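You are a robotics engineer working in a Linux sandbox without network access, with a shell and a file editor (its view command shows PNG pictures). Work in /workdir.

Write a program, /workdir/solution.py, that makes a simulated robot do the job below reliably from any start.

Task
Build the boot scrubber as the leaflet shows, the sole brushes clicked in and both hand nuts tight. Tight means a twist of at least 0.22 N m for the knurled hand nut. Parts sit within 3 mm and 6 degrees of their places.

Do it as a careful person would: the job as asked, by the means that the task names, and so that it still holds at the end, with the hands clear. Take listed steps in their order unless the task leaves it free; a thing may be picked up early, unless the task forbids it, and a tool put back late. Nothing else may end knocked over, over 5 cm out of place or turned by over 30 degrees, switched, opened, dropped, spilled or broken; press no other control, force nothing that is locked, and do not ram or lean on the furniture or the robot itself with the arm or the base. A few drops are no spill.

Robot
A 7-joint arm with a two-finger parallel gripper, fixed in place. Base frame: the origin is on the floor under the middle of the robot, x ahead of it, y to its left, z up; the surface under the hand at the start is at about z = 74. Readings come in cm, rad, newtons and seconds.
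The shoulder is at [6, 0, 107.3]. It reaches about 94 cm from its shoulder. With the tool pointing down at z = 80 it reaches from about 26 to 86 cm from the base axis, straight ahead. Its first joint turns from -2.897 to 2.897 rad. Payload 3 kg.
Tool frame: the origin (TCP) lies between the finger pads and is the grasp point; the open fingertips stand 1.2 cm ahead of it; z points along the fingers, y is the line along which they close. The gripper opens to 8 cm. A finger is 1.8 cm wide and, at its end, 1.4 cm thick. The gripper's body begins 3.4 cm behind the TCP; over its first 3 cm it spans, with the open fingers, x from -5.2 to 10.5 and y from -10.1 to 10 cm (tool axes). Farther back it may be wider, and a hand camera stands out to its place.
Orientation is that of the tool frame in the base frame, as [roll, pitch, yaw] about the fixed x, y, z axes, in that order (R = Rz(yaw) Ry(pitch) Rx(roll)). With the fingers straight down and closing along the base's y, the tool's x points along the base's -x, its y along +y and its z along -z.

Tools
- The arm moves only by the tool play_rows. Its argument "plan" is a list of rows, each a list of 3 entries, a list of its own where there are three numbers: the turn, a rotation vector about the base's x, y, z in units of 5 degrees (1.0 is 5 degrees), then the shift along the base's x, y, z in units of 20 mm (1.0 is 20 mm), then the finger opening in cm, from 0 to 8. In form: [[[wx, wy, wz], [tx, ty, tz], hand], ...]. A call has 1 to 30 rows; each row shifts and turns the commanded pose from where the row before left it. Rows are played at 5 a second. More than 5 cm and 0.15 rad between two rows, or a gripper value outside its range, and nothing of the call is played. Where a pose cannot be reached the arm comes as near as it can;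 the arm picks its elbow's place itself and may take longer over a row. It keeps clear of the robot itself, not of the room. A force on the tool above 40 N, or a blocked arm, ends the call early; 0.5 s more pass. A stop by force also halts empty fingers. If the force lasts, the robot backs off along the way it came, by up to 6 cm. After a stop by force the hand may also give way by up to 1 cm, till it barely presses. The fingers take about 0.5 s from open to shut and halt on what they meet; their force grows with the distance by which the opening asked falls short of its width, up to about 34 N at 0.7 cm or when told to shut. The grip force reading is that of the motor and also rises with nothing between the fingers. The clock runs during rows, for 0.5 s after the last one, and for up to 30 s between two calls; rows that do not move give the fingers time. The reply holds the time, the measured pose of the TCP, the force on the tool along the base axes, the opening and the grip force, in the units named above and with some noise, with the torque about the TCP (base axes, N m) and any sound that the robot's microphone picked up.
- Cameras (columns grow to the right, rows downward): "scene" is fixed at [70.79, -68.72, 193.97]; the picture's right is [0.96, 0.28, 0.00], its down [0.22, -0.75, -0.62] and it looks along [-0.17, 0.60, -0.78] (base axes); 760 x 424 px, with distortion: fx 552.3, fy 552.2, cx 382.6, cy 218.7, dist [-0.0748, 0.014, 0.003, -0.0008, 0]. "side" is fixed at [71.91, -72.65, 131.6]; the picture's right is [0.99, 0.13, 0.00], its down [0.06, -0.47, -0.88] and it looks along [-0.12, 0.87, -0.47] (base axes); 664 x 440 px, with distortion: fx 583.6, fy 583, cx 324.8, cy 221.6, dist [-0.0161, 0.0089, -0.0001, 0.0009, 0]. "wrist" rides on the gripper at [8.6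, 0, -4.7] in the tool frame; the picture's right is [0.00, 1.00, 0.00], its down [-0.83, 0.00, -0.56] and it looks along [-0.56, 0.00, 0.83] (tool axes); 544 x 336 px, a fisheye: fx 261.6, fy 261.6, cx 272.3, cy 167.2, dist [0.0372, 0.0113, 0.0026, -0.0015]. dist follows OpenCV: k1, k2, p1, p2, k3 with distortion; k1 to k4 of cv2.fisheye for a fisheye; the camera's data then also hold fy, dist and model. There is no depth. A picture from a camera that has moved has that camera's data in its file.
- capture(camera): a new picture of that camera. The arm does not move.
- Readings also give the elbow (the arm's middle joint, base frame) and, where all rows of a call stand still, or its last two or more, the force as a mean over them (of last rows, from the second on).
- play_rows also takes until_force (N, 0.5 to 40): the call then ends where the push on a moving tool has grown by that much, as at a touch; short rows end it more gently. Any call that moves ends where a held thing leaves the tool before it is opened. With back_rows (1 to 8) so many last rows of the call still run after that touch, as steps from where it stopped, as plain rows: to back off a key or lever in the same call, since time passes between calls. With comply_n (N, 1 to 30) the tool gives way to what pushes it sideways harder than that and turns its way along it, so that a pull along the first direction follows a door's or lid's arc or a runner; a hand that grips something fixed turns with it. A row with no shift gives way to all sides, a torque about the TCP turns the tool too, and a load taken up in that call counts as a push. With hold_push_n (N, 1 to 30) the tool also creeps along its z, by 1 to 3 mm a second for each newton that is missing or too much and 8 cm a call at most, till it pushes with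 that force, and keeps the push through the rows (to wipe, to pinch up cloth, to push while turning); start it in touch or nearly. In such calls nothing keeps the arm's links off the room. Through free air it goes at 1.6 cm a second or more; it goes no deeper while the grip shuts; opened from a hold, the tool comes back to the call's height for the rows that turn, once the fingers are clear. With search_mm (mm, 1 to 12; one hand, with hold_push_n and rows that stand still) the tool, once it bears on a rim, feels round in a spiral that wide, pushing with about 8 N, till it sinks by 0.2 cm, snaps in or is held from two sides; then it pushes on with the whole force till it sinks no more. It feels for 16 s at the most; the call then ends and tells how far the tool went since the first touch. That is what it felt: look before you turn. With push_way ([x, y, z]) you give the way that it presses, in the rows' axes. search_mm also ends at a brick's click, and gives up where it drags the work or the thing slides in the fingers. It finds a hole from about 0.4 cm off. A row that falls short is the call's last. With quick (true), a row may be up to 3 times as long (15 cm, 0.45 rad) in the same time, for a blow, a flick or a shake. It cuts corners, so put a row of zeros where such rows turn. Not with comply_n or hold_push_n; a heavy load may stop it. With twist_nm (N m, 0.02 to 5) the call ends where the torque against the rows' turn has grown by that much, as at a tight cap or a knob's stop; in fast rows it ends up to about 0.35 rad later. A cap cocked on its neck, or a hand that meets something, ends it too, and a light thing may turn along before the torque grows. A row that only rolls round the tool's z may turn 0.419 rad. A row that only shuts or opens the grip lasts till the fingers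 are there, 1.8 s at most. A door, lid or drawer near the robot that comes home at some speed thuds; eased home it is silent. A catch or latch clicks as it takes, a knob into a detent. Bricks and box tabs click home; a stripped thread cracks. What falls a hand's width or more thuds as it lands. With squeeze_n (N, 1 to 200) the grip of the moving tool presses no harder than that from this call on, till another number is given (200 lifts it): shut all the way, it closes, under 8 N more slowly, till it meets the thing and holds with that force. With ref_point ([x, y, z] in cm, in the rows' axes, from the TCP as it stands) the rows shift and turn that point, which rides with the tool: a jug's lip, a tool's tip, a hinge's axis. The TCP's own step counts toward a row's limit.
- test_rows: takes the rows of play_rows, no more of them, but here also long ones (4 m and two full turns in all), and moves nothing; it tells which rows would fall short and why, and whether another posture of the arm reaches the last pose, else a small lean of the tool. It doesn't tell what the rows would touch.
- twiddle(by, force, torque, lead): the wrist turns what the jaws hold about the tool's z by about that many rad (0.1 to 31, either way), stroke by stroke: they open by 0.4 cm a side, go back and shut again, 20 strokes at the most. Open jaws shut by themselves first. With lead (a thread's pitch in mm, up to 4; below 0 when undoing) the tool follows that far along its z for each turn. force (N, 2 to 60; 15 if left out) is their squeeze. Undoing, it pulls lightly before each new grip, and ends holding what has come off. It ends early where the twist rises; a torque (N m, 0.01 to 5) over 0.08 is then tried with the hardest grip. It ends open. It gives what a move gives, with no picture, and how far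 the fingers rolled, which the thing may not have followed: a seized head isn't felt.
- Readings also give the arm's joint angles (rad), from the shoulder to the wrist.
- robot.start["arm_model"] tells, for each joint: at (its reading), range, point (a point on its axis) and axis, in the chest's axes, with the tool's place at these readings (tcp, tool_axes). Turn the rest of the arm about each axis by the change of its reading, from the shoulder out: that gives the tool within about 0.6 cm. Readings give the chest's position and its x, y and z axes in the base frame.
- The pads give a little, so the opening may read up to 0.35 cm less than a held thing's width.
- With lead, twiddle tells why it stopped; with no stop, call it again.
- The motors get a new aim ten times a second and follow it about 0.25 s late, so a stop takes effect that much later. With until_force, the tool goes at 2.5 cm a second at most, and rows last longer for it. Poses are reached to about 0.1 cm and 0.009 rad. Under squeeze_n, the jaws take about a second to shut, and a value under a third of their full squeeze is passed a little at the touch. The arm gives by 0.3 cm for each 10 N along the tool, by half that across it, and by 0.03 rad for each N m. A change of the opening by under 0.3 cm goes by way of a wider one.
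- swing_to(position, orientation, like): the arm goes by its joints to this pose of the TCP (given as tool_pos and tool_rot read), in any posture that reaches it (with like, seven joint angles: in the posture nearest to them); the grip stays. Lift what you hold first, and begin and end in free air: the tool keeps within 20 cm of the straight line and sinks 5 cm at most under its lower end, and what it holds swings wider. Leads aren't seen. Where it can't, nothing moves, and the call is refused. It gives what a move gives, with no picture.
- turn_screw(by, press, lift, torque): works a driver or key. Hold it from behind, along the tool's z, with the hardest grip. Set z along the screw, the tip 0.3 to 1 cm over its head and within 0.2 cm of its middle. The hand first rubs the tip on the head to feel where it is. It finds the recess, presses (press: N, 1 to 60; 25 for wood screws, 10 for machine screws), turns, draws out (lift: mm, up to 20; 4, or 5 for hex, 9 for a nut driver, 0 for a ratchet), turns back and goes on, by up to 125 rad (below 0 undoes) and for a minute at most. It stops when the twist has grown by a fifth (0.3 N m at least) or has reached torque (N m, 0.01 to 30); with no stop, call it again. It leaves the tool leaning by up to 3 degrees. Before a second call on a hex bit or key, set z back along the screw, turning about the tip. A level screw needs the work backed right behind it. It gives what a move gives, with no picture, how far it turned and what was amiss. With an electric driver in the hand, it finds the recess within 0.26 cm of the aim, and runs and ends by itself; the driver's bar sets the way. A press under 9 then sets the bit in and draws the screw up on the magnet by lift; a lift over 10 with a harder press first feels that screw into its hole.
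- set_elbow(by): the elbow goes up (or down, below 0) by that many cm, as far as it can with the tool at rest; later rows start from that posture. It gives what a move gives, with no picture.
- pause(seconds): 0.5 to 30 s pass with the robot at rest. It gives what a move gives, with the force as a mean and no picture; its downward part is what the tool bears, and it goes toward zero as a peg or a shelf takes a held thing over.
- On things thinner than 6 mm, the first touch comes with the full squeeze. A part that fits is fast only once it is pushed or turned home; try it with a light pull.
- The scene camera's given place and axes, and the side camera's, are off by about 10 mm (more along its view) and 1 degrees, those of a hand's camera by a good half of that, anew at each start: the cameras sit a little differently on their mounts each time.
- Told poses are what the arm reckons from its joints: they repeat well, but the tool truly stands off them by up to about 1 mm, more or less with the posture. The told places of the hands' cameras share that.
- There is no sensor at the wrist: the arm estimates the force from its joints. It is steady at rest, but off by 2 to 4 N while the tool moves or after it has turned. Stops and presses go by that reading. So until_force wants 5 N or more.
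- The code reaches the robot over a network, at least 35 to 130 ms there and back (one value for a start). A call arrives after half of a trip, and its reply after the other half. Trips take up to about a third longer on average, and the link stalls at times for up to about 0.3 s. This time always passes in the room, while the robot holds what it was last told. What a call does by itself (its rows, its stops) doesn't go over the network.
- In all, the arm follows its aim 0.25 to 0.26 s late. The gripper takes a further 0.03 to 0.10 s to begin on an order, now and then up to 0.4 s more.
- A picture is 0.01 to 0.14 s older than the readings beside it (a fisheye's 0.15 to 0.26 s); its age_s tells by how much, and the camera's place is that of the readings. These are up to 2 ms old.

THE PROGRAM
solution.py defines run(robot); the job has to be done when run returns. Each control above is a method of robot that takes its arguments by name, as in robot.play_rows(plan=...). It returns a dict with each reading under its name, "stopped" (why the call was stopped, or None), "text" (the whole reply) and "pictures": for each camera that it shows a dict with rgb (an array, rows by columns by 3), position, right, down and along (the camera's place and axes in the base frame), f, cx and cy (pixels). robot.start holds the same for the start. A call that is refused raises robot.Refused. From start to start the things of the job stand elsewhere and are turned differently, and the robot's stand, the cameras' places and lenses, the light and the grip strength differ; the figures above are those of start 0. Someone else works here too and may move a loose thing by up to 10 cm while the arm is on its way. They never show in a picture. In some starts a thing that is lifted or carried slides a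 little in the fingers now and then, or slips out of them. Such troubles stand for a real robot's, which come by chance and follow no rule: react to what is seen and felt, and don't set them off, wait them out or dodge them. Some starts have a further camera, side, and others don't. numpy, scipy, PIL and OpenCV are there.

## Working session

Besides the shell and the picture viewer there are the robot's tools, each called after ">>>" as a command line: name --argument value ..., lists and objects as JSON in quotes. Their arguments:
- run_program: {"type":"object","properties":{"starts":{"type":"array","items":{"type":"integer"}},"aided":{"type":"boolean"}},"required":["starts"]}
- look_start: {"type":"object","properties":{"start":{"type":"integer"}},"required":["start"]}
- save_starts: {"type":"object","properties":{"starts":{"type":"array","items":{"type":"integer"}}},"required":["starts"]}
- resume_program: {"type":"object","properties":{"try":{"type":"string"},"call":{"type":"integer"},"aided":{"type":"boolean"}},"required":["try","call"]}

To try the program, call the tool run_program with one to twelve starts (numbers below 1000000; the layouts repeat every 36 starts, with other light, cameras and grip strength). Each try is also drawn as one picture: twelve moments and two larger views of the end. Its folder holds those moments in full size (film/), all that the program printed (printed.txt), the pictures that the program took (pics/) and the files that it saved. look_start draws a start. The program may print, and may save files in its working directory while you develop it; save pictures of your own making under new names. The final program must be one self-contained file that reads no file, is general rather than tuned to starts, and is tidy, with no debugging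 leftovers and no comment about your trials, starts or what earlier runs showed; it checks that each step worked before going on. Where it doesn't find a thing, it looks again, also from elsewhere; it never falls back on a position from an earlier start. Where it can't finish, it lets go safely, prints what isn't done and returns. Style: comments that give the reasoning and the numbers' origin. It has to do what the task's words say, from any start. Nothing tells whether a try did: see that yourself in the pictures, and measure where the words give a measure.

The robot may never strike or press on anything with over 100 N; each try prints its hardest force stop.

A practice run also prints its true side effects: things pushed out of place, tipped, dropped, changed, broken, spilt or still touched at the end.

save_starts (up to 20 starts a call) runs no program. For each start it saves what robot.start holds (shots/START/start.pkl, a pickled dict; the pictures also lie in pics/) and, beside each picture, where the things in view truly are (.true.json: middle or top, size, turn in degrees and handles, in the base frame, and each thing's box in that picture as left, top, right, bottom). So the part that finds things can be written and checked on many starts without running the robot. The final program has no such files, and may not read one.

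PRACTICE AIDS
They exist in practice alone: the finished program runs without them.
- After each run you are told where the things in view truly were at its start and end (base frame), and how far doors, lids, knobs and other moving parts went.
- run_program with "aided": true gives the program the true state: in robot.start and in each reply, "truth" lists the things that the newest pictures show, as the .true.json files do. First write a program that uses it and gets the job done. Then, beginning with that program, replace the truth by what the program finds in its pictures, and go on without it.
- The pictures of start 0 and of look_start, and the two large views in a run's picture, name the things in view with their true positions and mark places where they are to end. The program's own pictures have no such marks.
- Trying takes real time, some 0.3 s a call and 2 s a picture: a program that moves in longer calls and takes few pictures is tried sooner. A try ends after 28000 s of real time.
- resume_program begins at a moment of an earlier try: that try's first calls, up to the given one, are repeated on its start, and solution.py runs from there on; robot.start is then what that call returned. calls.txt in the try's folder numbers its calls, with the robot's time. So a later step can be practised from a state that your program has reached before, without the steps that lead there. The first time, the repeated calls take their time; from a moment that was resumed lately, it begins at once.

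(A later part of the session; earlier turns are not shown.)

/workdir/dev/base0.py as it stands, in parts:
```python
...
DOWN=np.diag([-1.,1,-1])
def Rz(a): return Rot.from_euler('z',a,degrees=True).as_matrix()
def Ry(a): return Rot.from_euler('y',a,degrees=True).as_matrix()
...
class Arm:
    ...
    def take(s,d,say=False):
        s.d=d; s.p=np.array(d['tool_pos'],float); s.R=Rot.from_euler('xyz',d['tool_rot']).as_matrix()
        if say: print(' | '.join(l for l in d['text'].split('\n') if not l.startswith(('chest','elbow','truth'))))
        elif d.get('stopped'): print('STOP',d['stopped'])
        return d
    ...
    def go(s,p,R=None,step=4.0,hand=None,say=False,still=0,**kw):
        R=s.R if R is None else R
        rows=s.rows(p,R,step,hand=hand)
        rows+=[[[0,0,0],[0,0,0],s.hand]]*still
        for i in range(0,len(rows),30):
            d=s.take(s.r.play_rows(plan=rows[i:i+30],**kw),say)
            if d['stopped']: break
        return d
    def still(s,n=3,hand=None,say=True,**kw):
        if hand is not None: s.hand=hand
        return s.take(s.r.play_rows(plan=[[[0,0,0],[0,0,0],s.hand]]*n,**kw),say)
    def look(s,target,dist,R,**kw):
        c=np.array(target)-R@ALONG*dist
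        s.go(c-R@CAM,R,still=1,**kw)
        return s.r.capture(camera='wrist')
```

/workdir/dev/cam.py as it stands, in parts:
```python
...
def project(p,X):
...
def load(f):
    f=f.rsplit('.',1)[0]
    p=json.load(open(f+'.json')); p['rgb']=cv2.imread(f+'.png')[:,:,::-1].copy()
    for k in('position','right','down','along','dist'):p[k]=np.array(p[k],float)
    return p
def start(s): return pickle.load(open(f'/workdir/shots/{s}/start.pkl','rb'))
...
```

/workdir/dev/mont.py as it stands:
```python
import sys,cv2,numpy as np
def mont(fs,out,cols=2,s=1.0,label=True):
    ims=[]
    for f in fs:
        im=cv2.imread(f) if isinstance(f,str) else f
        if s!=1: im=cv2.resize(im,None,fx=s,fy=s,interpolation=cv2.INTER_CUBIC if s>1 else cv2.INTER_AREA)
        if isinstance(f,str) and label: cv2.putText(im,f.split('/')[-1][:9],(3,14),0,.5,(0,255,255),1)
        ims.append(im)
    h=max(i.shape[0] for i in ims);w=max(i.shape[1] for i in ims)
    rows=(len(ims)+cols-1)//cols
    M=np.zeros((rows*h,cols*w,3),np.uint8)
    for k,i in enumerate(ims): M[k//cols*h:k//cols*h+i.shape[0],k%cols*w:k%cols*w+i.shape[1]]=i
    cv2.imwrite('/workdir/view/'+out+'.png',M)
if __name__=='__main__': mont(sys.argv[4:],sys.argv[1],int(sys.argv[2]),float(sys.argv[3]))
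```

View /workdir/view/a.png

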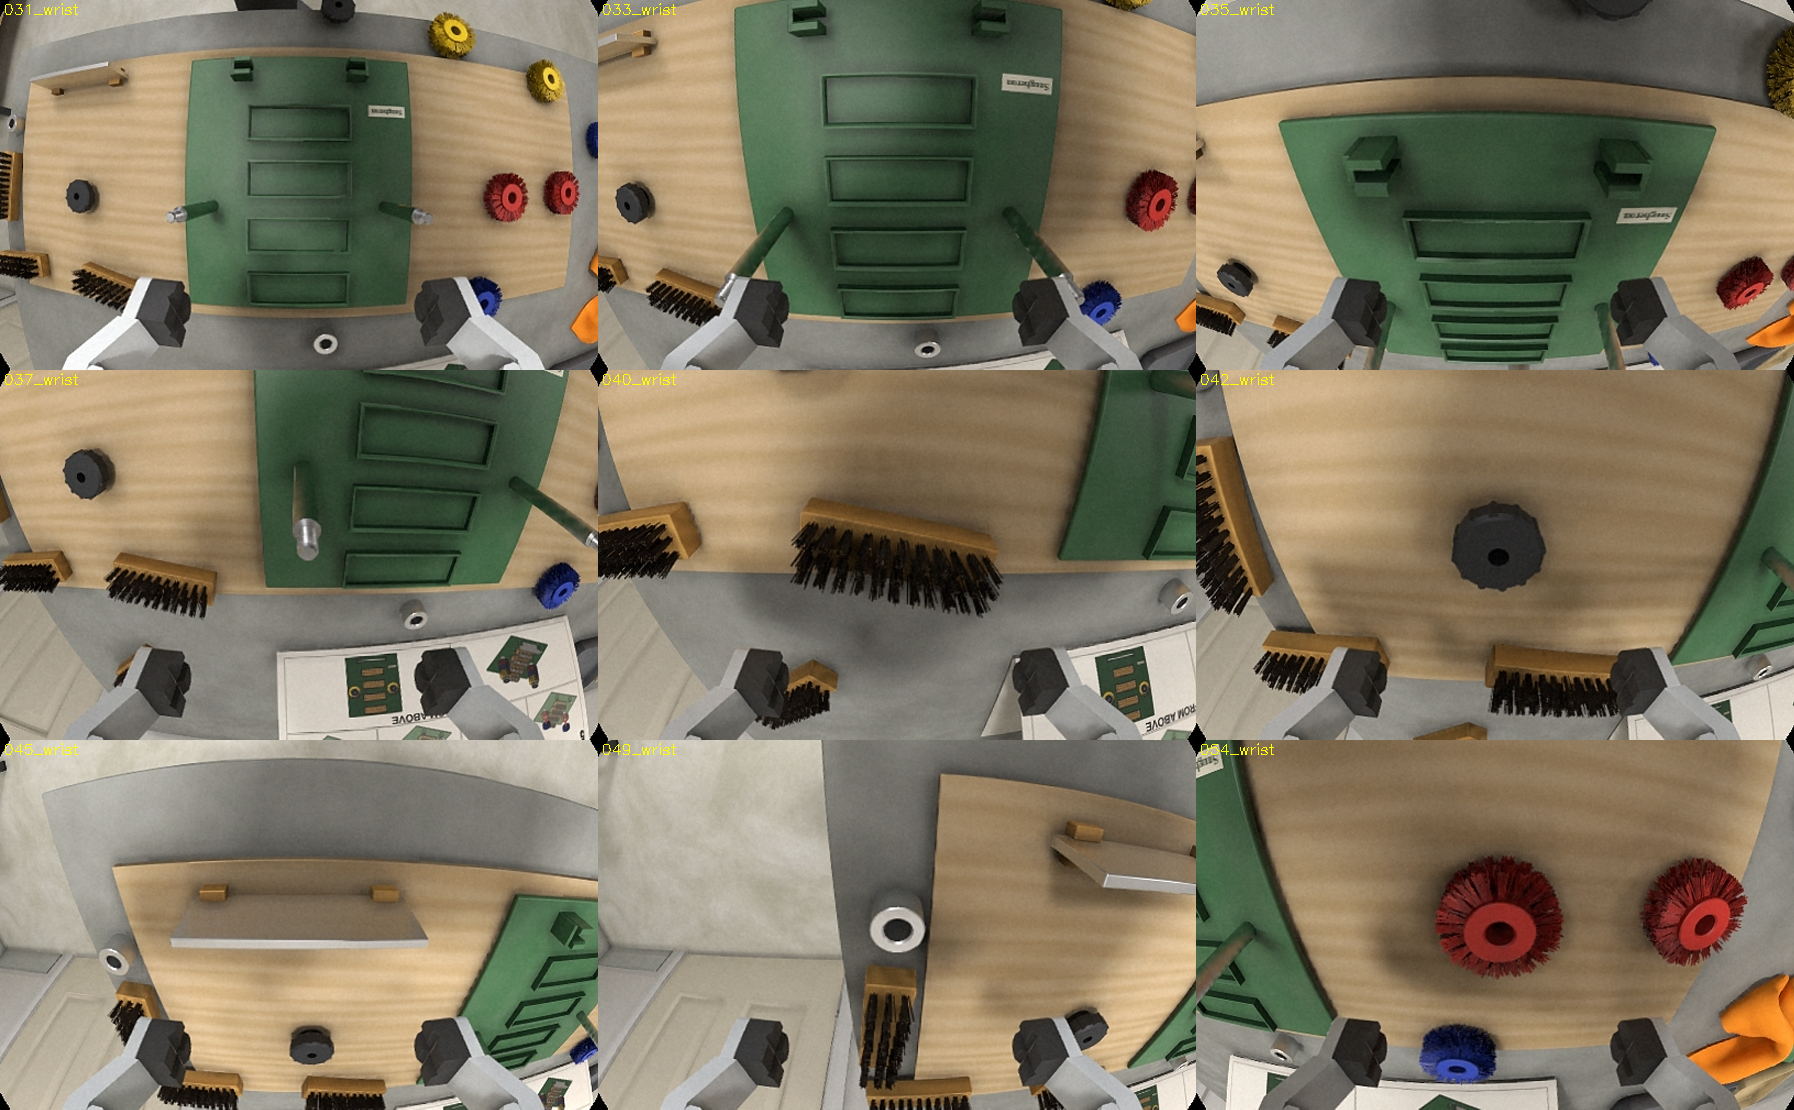

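View /workdir/view/b.png

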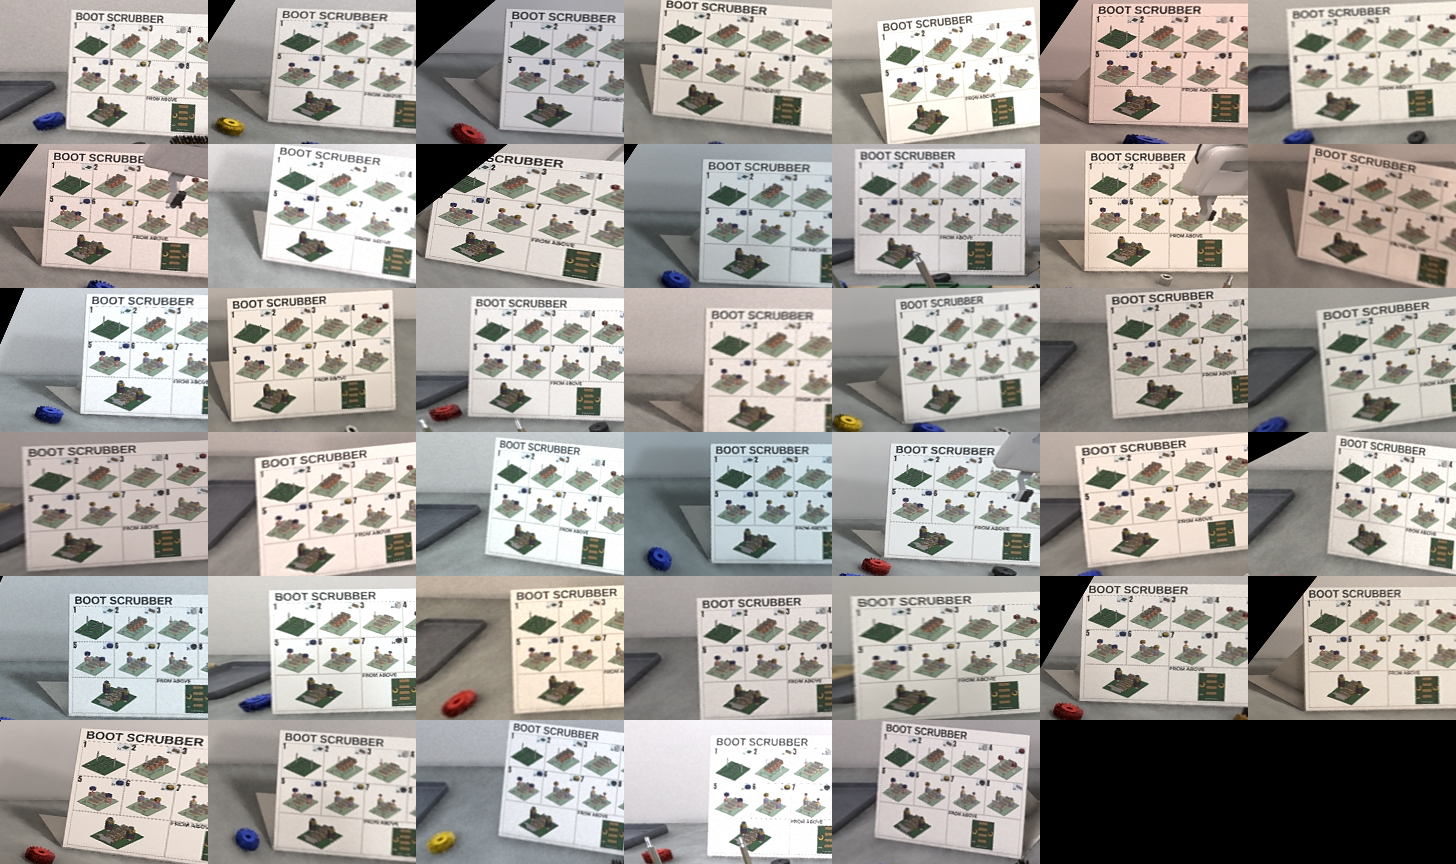

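```bash
cd /workdir; python3 -c "
import sys; sys.path.insert(0,'dev')
from cam import *
print({k:p['position'] for k,p in start(15)['pictures'].items()})
from scipy.spatial.transform import Rotation as Rot
for s in range(0,40,4):
    d=start(s);p=d['pictures']['wrist'];R=Rot.from_euler('xyz',d['tool_rot']).as_matrix()
    print((R.T@(p['position']-d['tool_pos'])).round(2),(R.T@p['along']).round(4),(R.T@p['right']).round(4),p['f'],p['cx'],p['cy'],p['dist'],p['rgb'].shape,[q['rgb'].shape for q in d['pictures'].values()])
"
cat dev/base0.py > solution.py; cat >> solution.py <<'E'
def run(robot):
    a=Arm(robot)
    a.go([42,-40,100],DOWN,say=True)
    for i in range(4): a.still(2)
    a.take(robot.pause(seconds=1),True)
    robot.capture(camera='side')
    for y in (45,-45,-90):
        a.go([42,-40,100],Rz(y)@DOWN,say=True); robot.capture(camera='side'); robot.capture(camera='wrist')
    a.go([45,9,105],DOWN,say=True)
    c=np.array([50.5,9,75])
    for yaw,tilt,dist in ((0,34,34),(0,10,32),(60,15,32),(100,10,32),(-60,15,32),(-110,10,32)):
        a.look(c,dist,Rz(yaw)@Ry(tilt)@DOWN,say=True)
    a.look([56,9,75],24,Rz(-90)@DOWN,say=True)
    a.look([53,17.7,84],15,Rz(-45)@DOWN,say=True)
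    a.look([53,17.7,84],15,Ry(-20)@DOWN,say=True)
    a.look([53,0.3,84],15,Ry(-20)@DOWN,say=True)
    a.look([53,0.3,84],15,Rz(60)@DOWN,say=True)
    a.go([39,9,94],Rz(70)@DOWN)
    a.look([39,15,77],13,Rz(70)@DOWN,say=True)
    a.go([39,9,94],Rz(70)@DOWN)
    a.go([42,9,94],Ry(34)@DOWN)
    a.look([39.5,9,77],15,Ry(34)@DOWN,say=True)
    a.go([42,9,96],DOWN)
    for h in (6,4,2,0):
        a.still(4,hand=h); robot.capture(camera='wrist')
    a.still(4,hand=8)
    for x in (84,88,92,96):
      for t in (0,15,30,45):
        w=np.degrees(Rot.from_matrix(Ry(-t)@DOWN@a.R.T).as_rotvec())/5
        print(x,t,robot.test_rows(plan=[[list(w),list((np.array([x,0,75.5])-a.p)/2),8]]))
    t=time.time(); z=np.random.rand(1500,1500); z@z; print(time.time()-t, cv2.__version__, np.__version__)
E
```

```text
{'scene': array([  9.06,  67.25, 164.14]), 'wrist': array([ 31.71, -18.44, 104.41]), 'side': array([   1.3 , -108.39,  127.35])}
[ 8.51  0.05 -4.66] [-0.5619 -0.0009  0.8272] [-2.e-04  1.e+00  9.e-04] 261.6 272.3 167.2 [ 0.0372  0.0113  0.0026 -0.0015] (336, 544, 3) [(424, 760, 3), (336, 544, 3), (440, 664, 3)]
[ 8.68 -0.12 -4.65] [-5.616e-01  1.000e-04  8.275e-01] [ 1.e-04  1.e+00 -2.e-04] 261.6 272.3 167.2 [ 0.0372  0.0113  0.0026 -0.0015] (336, 544, 3) [(424, 760, 3), (336, 544, 3), (440, 664, 3)]
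[ 8.69  0.1  -4.63] [-5.615e-01 -4.000e-04  8.276e-01] [6.e-04 1.e+00 9.e-04] 261.6 272.3 167.2 [ 0.0372  0.0113  0.0026 -0.0015] (336, 544, 3) [(424, 760, 3), (336, 544, 3), (440, 664, 3)]
[ 8.43  0.08 -4.6 ] [-5.623e-01  4.000e-04  8.269e-01] [-3.e-04  1.e+00 -6.e-04] 261.6 272.3 167.2 [ 0.0372  0.0113  0.0026 -0.0015] (336, 544, 3) [(424, 760, 3), (336, 544, 3), (440, 664, 3)]
[ 8.66  0.12 -4.62] [-0.562   0.0009  0.8272] [ 1.2e-03  1.0e+00 -2.0e-04] 261.6 272.3 167.2 [ 0.0372  0.0113  0.0026 -0.0015] (336, 544, 3) [(424, 760, 3), (336, 544, 3), (440, 664, 3)]
[ 8.42 -0.13 -4.58] [-5.618e-01  4.000e-04  8.272e-01] [ 6.e-04  1.e+00 -0.e+00] 261.6 272.3 167.2 [ 0.0372  0.0113  0.0026 -0.0015] (336, 544, 3) [(424, 760, 3), (336, 544, 3), (440, 664, 3)]
[ 8.67 -0.15 -4.6 ] [-5.640e-01  7.000e-04  8.258e-01] [-5.0e-04  1.0e+00 -1.2e-03] 261.6 272.3 167.2 [ 0.0372  0.0113  0.0026 -0.0015] (336, 544, 3) [(424, 760, 3), (336, 544, 3), (440, 664, 3)]
[ 8.56 -0.13 -4.49] [-5.613e-01  4.000e-04  8.276e-01] [-7.e-04  1.e+00 -1.e-03] 261.6 272.3 167.2 [ 0.0372  0.0113  0.0026 -0.0015] (336, 544, 3) [(424, 760, 3), (336, 544, 3), (440, 664, 3)]
[ 8.45 -0.04 -4.62] [-0.5629  0.0016  0.8264] [ 7.0e-04  1.0e+00 -1.5e-03] 261.6 272.3 167.2 [ 0.0372  0.0113  0.0026 -0.0015] (336, 544, 3) [(424, 760, 3), (336, 544, 3), (440, 664, 3)]
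[ 8.7   0.01 -4.63] [-5.632e-01 -2.000e-04  8.262e-01] [7.e-04 1.e+00 7.e-04] 261.6 272.3 167.2 [ 0.0372  0.0113  0.0026 -0.0015] (336, 544, 3) [(424, 760, 3), (336, 544, 3), (440, 664, 3)]
```

>>> run_program --starts '[15]' --aided true

```text
start 15: the program ran to its end; ended at 64 s after 72 calls; force stops 0; side effects: none; picture: runs/005_start15/film.png
truly, at the start (base frame, cm): spacer sleeve middle [42.4, -31.7, 75.0], turned -145.0 degrees; bristle ring middle [51.6, 43.9, 75.8], turned -120.0 degrees; bristle ring middle [64.5, 30.5, 75.8], turned 79.0 degrees; bristle ring middle [36.7, 41.9, 75.8], turned 149.0 degrees; spacer sleeve middle [68.1, 12.0, 75.0], turned 162.0 degrees; bristle ring middle [52.1, 33.4, 75.8], turned 8.0 degrees; bristle ring middle [43.6, 55.1, 75.2], turned -87.0 degrees; bristle ring middle [32.7, 27.2, 75.5], turned -46.0 degrees; mud bar middle [38.0, -18.0, 76.8], turned -90.0 degrees; sole brush middle [79.3, -22.2, 75.9], turned -49.0 degrees; sole brush middle [62.0, -29.5, 76.5], turned -87.0 degrees; sole brush middle [51.2, -32.6, 75.9], turned 173.0 degrees; sole brush middle [63.0, -12.5, 76.5], turned 77.0 degrees; knurled hand nut middle [52.3, -16.8, 75.6], turned -114.0 degrees; knurled hand nut middle [30.6, 13.3, 75.0], turned 36.0 degrees; boot scrubber plate middle [50.5, 9.0, 80.3], turned -90.0 degrees
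truly, at the end (base frame, cm): spacer sleeve middle [42.4, -31.7, 75.0], turned -145.0 degrees; bristle ring middle [51.6, 43.9, 75.8], turned -120.0 degrees; bristle ring middle [64.5, 30.5, 75.8], turned 79.0 degrees; bristle ring middle [36.7, 41.9, 75.8], turned 149.0 degrees; spacer sleeve middle [68.1, 12.0, 75.0], turned 162.0 degrees; bristle ring middle [52.1, 33.4, 75.8], turned 8.0 degrees; bristle ring middle [43.6, 55.1, 75.2], turned -87.0 degrees; bristle ring middle [32.7, 27.2, 75.5], turned -46.0 degrees; mud bar middle [38.0, -18.0, 76.8], turned -90.0 degrees; sole brush middle [79.3, -22.2, 75.9], turned -49.0 degrees; sole brush middle [62.0, -29.5, 76.5], turned -87.0 degrees; sole brush middle [51.2, -32.6, 75.9], turned 173.0 degrees; sole brush middle [63.0, -12.5, 76.5], turned 77.0 degrees; knurled hand nut middle [52.3, -16.8, 75.6], turned -114.0 degrees; knurled hand nut middle [30.6, 13.3, 75.0], turned 36.0 degrees; boot scrubber plate middle [50.5, 9.0, 80.3], turned -90.0 degrees
ext': 'would fall short: row 1 (row 1: the arm is stretched; short by 1.0 cm and 0.017 rad; no clear posture reaches the last pose from here)', 'would fall short': 'row 1 (row 1: the arm is stretched; short by 1.0 cm and 0.017 rad; no clear posture reaches the last pose from here)', 'truth': [{'name': 'spacer sleeve', 'centre': [42.4, -31.7, 75.0], 'size': [2.6, 2.5, 2.0], 'yaw': -145.0, 'tilt': 0, 'foot_top_z': [74.0, 76.0]}, {'name': 'bristle ring', 'centre': [51.6, 43.9, 75.8], 'size': [5.8, 5.8, 2.4], 'yaw': -120.0, 'tilt': 0, 'foot_top_z': [74.6, 77.0]}, {'name': 'bristle ring', 'centre': [64.5, 30.5, 75.8], 'size': [5.8, 5.8, 2.4], 'yaw': 79.0, 'tilt': 0, 'foot_top_z': [74.6, 77.0]}, {'name': 'bristle ring', 'centre': [36.7, 41.9, 75.8], 'size': [5.8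, 5.8, 2.4], 'yaw': 149.0, 'tilt': 0, 'foot_top_z': [74.6, 77.0]}, {'name': 'spacer sleeve', 'centre': [68.1, 12.0, 75.0], 'size': [2.6, 2.5, 2.0], 'yaw': 162.0, 'tilt': 0, 'foot_top_z': [74.0, 76.0]}, {'name': 'bristle ring', 'centre': [52.1, 33.4, 75.8], 'size': [5.8, 5.8, 2.4], 'yaw': 8.0, 'tilt': 0, 'foot_top_z': [74.6, 77.0]}, {'name': 'bristle ring', 'centre': [43.6, 55.1, 75.2], 'size': [5.8, 5.8, 2.4], 'yaw': -87.0, 'tilt': 0, 'foot_top_z': [74.0, 76.4]}, {'name': 'bristle ring', 'centre': [32.7, 27.2, 75.5], 'size': [5.8, 5.8, 2.4], 'yaw': -46.0, 'tilt': 6, 'foot_top_z': [73.9, 77.1]}, {'name': 'mud bar', 'centre': [38.0, -18.0, 76.8], 'size': [13.0, 0.6, 4.5], 'yaw': -90.0, 'tilt': 0, 'foot_top_z': [74.6, 79.1]}, {'name': 'sole brush', 'centre': [79.3, -22.2, 75.9], 'size': [9.8, 3.0, 3.8], 'yaw': -49.0, 'tilt': 0, 'foot_top_z': [74.0, 77.8]}, {'name': 'sole brush', 'centre': [62.0, -29.5, 76.5], 'size': [9.8, 3.0, 3.8], 'yaw': -87.0, 'tilt': 0, 'foot_top_z': [74.6, 78.4]}, {'name': 'sole brush', 'centre': [51.2, -32.6, 75.9], 'size': [9.8, 3.0, 3.8], 'yaw': 173.0, 'tilt': 0, 'foot_top_z': [74.0, 77.8]}, {'name': 'sole brush', 'centre': [63.0, -12.5, 76.5], 'size': [9.8, 3.0, 3.8], 'yaw': 77.0, 'tilt': 0, 'foot_top_z': [74.6, 78.4]}, {'name': 'knurled hand nut', 'centre': [52.3, -16.8, 75.6], 'size': [3.8, 3.8, 2.1], 'yaw': -114.0, 'tilt': 0, 'foot_top_z': [74.6, 76.7]}, {'name': 'knurled hand nut', 'centre': [30.6, 13.3, 75.0], 'size': [3.8, 3.8, 2.1], 'yaw': 36.0, 'tilt': 0, 'foot_top_z': [74.0, 76.1]}, {'name': 'boot scrubber plate', 'centre': [50.5, 9.0, 80.3], 'size': [24.0, 27.0, 11.4], 'yaw': -90.0, 'tilt': 0, 'foot_top_z': [74.6, 86.0]}], 'pictures': {}}
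0.17656826972961426 4.12.0 2.3.5
```

```bash
cd /workdir; grep -n "^clock" runs/005_start15/printed.txt | cut -c1-260 | sed -n '1,7p;24,30p'; grep -E "^[0-9]+ [0-9]+ " runs/005_start15/printed.txt | cut -c1-170; ls runs/005_start15/pics/*.png | xargs -n1 basename | tr '\n' ' '
cd dev; python3 - <<'E'
from cam import *
from mont import mont
ims=[]
for f in sorted(glob.glob('../runs/005_start15/pics/*side.png'))[1:]:
    p=load(f); u=project(p,np.array([42,-40,110.])).astype(int)
    ims.append(p['rgb'][max(0,u[1]-150):u[1]+90,u[0]-110:u[0]+110,::-1].copy())
mont(ims,'a',4,2)
E
```

```text
1:clock: 1.8 | tool_pos: [41.99, -39.99, 99.99] | tool_rot: [3.138, 0.0, -3.14] | contact_force: [0.5, 0.4, 0.8] | wrist_torque: [-0.23, 0.04, 0.1] | opening: 7.99 | grasp_force: 0.0 | joint angles: [-0.052, 0.079, -0.794, 2.194, 0.075, 0.897, -0.892] | joints
2:clock: 2.8 | tool_pos: [41.98, -39.98, 99.99] | tool_rot: [-3.142, 0.0, 3.142] | contact_force: [0.6, 0.0, 0.4] | mean force: [0.61, 0.22, 0.61] | wrist_torque: [-0.19, 0.05, 0.09] | opening: 7.99 | grasp_force: 0.1 | joint angles: [-0.052, 0.075, -0.794, 2.
3:clock: 3.7 | tool_pos: [41.99, -39.98, 99.99] | tool_rot: [-3.142, 0.0, 3.142] | contact_force: [0.7, -0.2, 0.8] | mean force: [0.65, 0.12, 0.61] | wrist_torque: [-0.18, 0.06, 0.09] | opening: 7.99 | grasp_force: 0.1 | joint angles: [-0.052, 0.075, -0.794, 2
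4:clock: 4.7 | tool_pos: [41.99, -39.98, 99.99] | tool_rot: [-3.142, 0.0, 3.142] | contact_force: [0.5, 0.1, 0.5] | mean force: [0.67, -0.03, 0.59] | wrist_torque: [-0.19, 0.04, 0.11] | opening: 7.99 | grasp_force: 0.1 | joint angles: [-0.052, 0.075, -0.794, 2
5:clock: 5.7 | tool_pos: [41.99, -39.98, 99.99] | tool_rot: [-3.142, 0.0, 3.142] | contact_force: [0.7, 0.2, 0.8] | mean force: [0.67, 0.17, 0.68] | wrist_torque: [-0.2, 0.06, 0.11] | opening: 7.99 | grasp_force: 0.1 | joint angles: [-0.052, 0.075, -0.794, 2.1
6:clock: 7.2 | tool_pos: [41.98, -39.98, 99.99] | tool_rot: [-3.142, 0.0, 3.142] | contact_force: [0.6, 0.1, 1.0] | mean force: [0.64, 0.11, 0.74] | wrist_torque: [-0.18, 0.05, 0.12] | opening: 7.99 | grasp_force: 0.1 | joint angles: [-0.052, 0.075, -0.794, 2.
7:clock: 9.1 | tool_pos: [41.96, -39.99, 99.98] | tool_rot: [3.141, -0.002, -2.356] | contact_force: [-2.8, 1.8, 3.5] | wrist_torque: [-0.01, -0.39, 0.21] | opening: 7.99 | grasp_force: 0.1 | joint angles: [-0.103, 0.072, -0.742, 2.197, 0.061, 0.894, -1.667] |
24:clock: 56.3 | tool_pos: [42.0, 9.0, 95.95] | tool_rot: [-3.138, 0.002, -3.138] | contact_force: [0.5, 1.0, -0.5] | mean force: [0.34, 0.87, -0.51] | wrist_torque: [-0.07, -0.02, 0.0] | opening: 6.0 | grasp_force: 0.1 | joint angles: [0.593, -0.386, -0.374, 
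25:clock: 57.9 | tool_pos: [42.04, 8.9, 95.94] | tool_rot: [-3.138, 0.002, -3.138] | contact_force: [0.0, 1.1, -0.6] | mean force: [0.1, 1.09, -0.6] | wrist_torque: [-0.05, -0.08, 0.05] | opening: 4.01 | grasp_force: 0.1 | joint angles: [0.592, -0.384, -0.375,
26:clock: 59.6 | tool_pos: [42.04, 8.89, 95.94] | tool_rot: [-3.138, 0.002, -3.138] | contact_force: [0.3, 1.1, -0.5] | mean force: [0.24, 1.11, -0.57] | wrist_torque: [-0.05, -0.06, 0.04] | opening: 1.99 | grasp_force: 0.1 | joint angles: [0.592, -0.384, -0.3
27:clock: 61.2 | tool_pos: [42.04, 8.89, 95.94] | tool_rot: [-3.138, 0.002, -3.138] | contact_force: [0.0, 1.1, -0.5] | mean force: [0.11, 1.1, -0.52] | wrist_torque: [-0.04, -0.09, 0.04] | opening: 0.0 | grasp_force: 20.0 | joint angles: [0.592, -0.384, -0.37
28:clock: 63.1 | tool_pos: [42.04, 8.89, 95.94] | tool_rot: [-3.138, 0.002, -3.138] | contact_force: [0.1, 1.3, -0.7] | mean force: [0.11, 1.18, -0.58] | wrist_torque: [-0.06, -0.1, 0.04] | opening: 7.92 | grasp_force: 0.0 | joint angles: [0.592, -0.384, -0.37
84 0 {'stopped': None, 'text': 'every row is in reach', 'every row is in reach': '', 'truth': [{'name': 'spacer sleeve', 'centre': [42.4, -31.7, 75.0], 'size': [2.6, 2.5,
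84 15 {'stopped': None, 'text': 'every row is in reach', 'every row is in reach': '', 'truth': [{'name': 'spacer sleeve', 'centre': [42.4, -31.7, 75.0], 'size': [2.6, 2.5
84 30 {'stopped': None, 'text': 'every row is in reach', 'every row is in reach': '', 'truth': [{'name': 'spacer sleeve', 'centre': [42.4, -31.7, 75.0], 'size': [2.6, 2.5
84 45 {'stopped': None, 'text': 'every row is in reach', 'every row is in reach': '', 'truth': [{'name': 'spacer sleeve', 'centre': [42.4, -31.7, 75.0], 'size': [2.6, 2.5
88 0 {'stopped': None, 'text': 'would fall short: row 1 (row 1: the arm is stretched; short by 2.2 cm and 0.0 rad; no clear posture reaches the last pose from here; it do
88 15 {'stopped': None, 'text': 'every row is in reach', 'every row is in reach': '', 'truth': [{'name': 'spacer sleeve', 'centre': [42.4, -31.7, 75.0], 'size': [2.6, 2.5
88 30 {'stopped': None, 'text': 'every row is in reach', 'every row is in reach': '', 'truth': [{'name': 'spacer sleeve', 'centre': [42.4, -31.7, 75.0], 'size': [2.6, 2.5
88 45 {'stopped': None, 'text': 'every row is in reach', 'every row is in reach': '', 'truth': [{'name': 'spacer sleeve', 'centre': [42.4, -31.7, 75.0], 'size': [2.6, 2.5
92 0 {'stopped': None, 'text': 'would fall short: row 1 (row 1: the arm is stretched; short by 6.3 cm and 0.0 rad; no clear posture reaches the last pose from here)', 'wo
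92 15 {'stopped': None, 'text': 'would fall short: row 1 (row 1: the arm is stretched; short by 1.7 cm and 0.0 rad; no clear posture reaches the last pose from here)', 'w
92 30 {'stopped': None, 'text': 'every row is in reach', 'every row is in reach': '', 'truth': [{'name': 'spacer sleeve', 'centre': [42.4, -31.7, 75.0], 'size': [2.6, 2.5
92 45 {'stopped': None, 'text': 'every row is in reach', 'every row is in reach': '', 'truth': [{'name': 'spacer sleeve', 'centre': [42.4, -31.7, 75.0], 'size': [2.6, 2.5
96 0 {'stopped': None, 'text': 'would fall short: row 1 (row 1: the arm is stretched; short by 10.4 cm and 0.0 rad; no clear posture reaches the last pose from here)', 'w
96 15 {'stopped': None, 'text': 'would fall short: row 1 (row 1: the arm is stretched; short by 6.0 cm and 0.017 rad; no clear posture reaches the last pose from here)', 
96 30 {'stopped': None, 'text': 'would fall short: row 1 (row 1: the arm is stretched; short by 2.6 cm and 0.017 rad; no clear posture reaches the last pose from here)', 
96 45 {'stopped': None, 'text': 'would fall short: row 1 (row 1: the arm is stretched; short by 1.0 cm and 0.017 rad; no clear posture reaches the last pose from here)', 
000_scene.png 000_side.png 000_wrist.png 008_side.png 010_side.png 011_wrist.png 014_side.png 015_wrist.png 017_side.png 018_wrist.png 022_wrist.png 024_wrist.png 027_wrist.png 029_wrist.png 032_wrist.png 034_wrist.png 036_wrist.png 039_wrist.png 041_wrist.png 043_wrist.png 046_wrist.png 049_wrist.png 054_wrist.png 058_wrist.png 060_wrist.png 063_wrist.png 065_wrist.png 
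```

View /workdir/view/a.png

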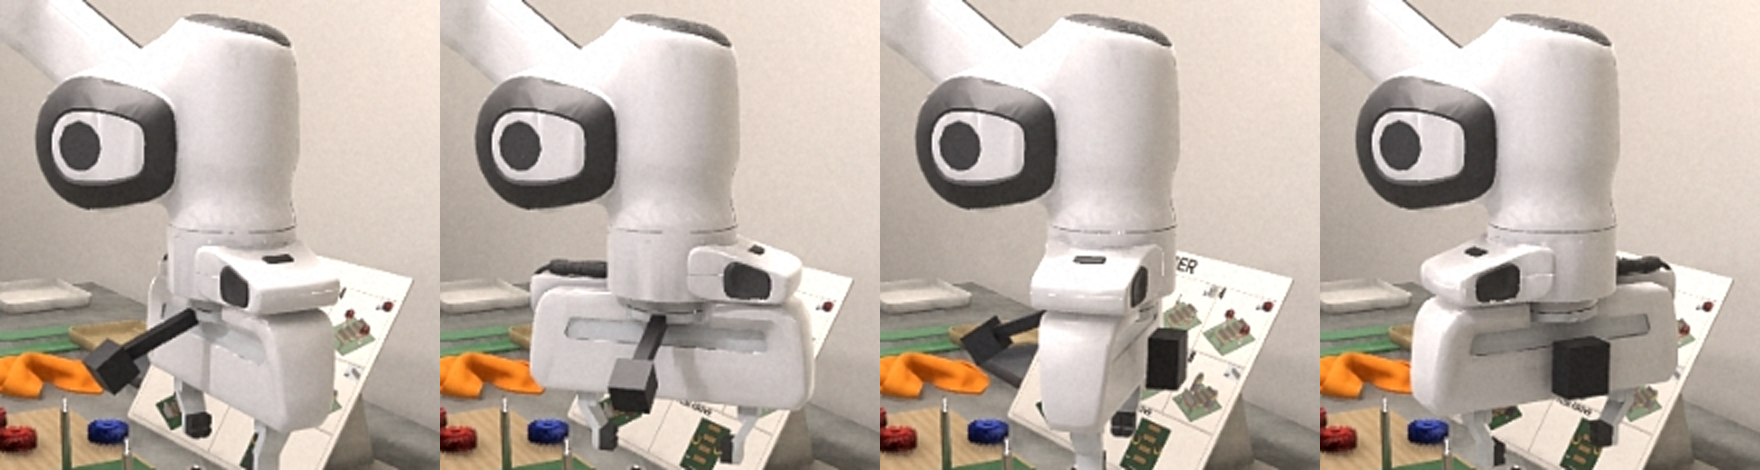

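```bash
cd /workdir/dev; python3 mont.py a 2 1.7 ../runs/005_start15/pics/0{36,39,41,46,49,54}_wrist.png;  python3 mont.py b 3 1 ../runs/005_start15/pics/0{22,24,27,29,32,34,60,63,65}_wrist.png
```

```text
(no output)
```

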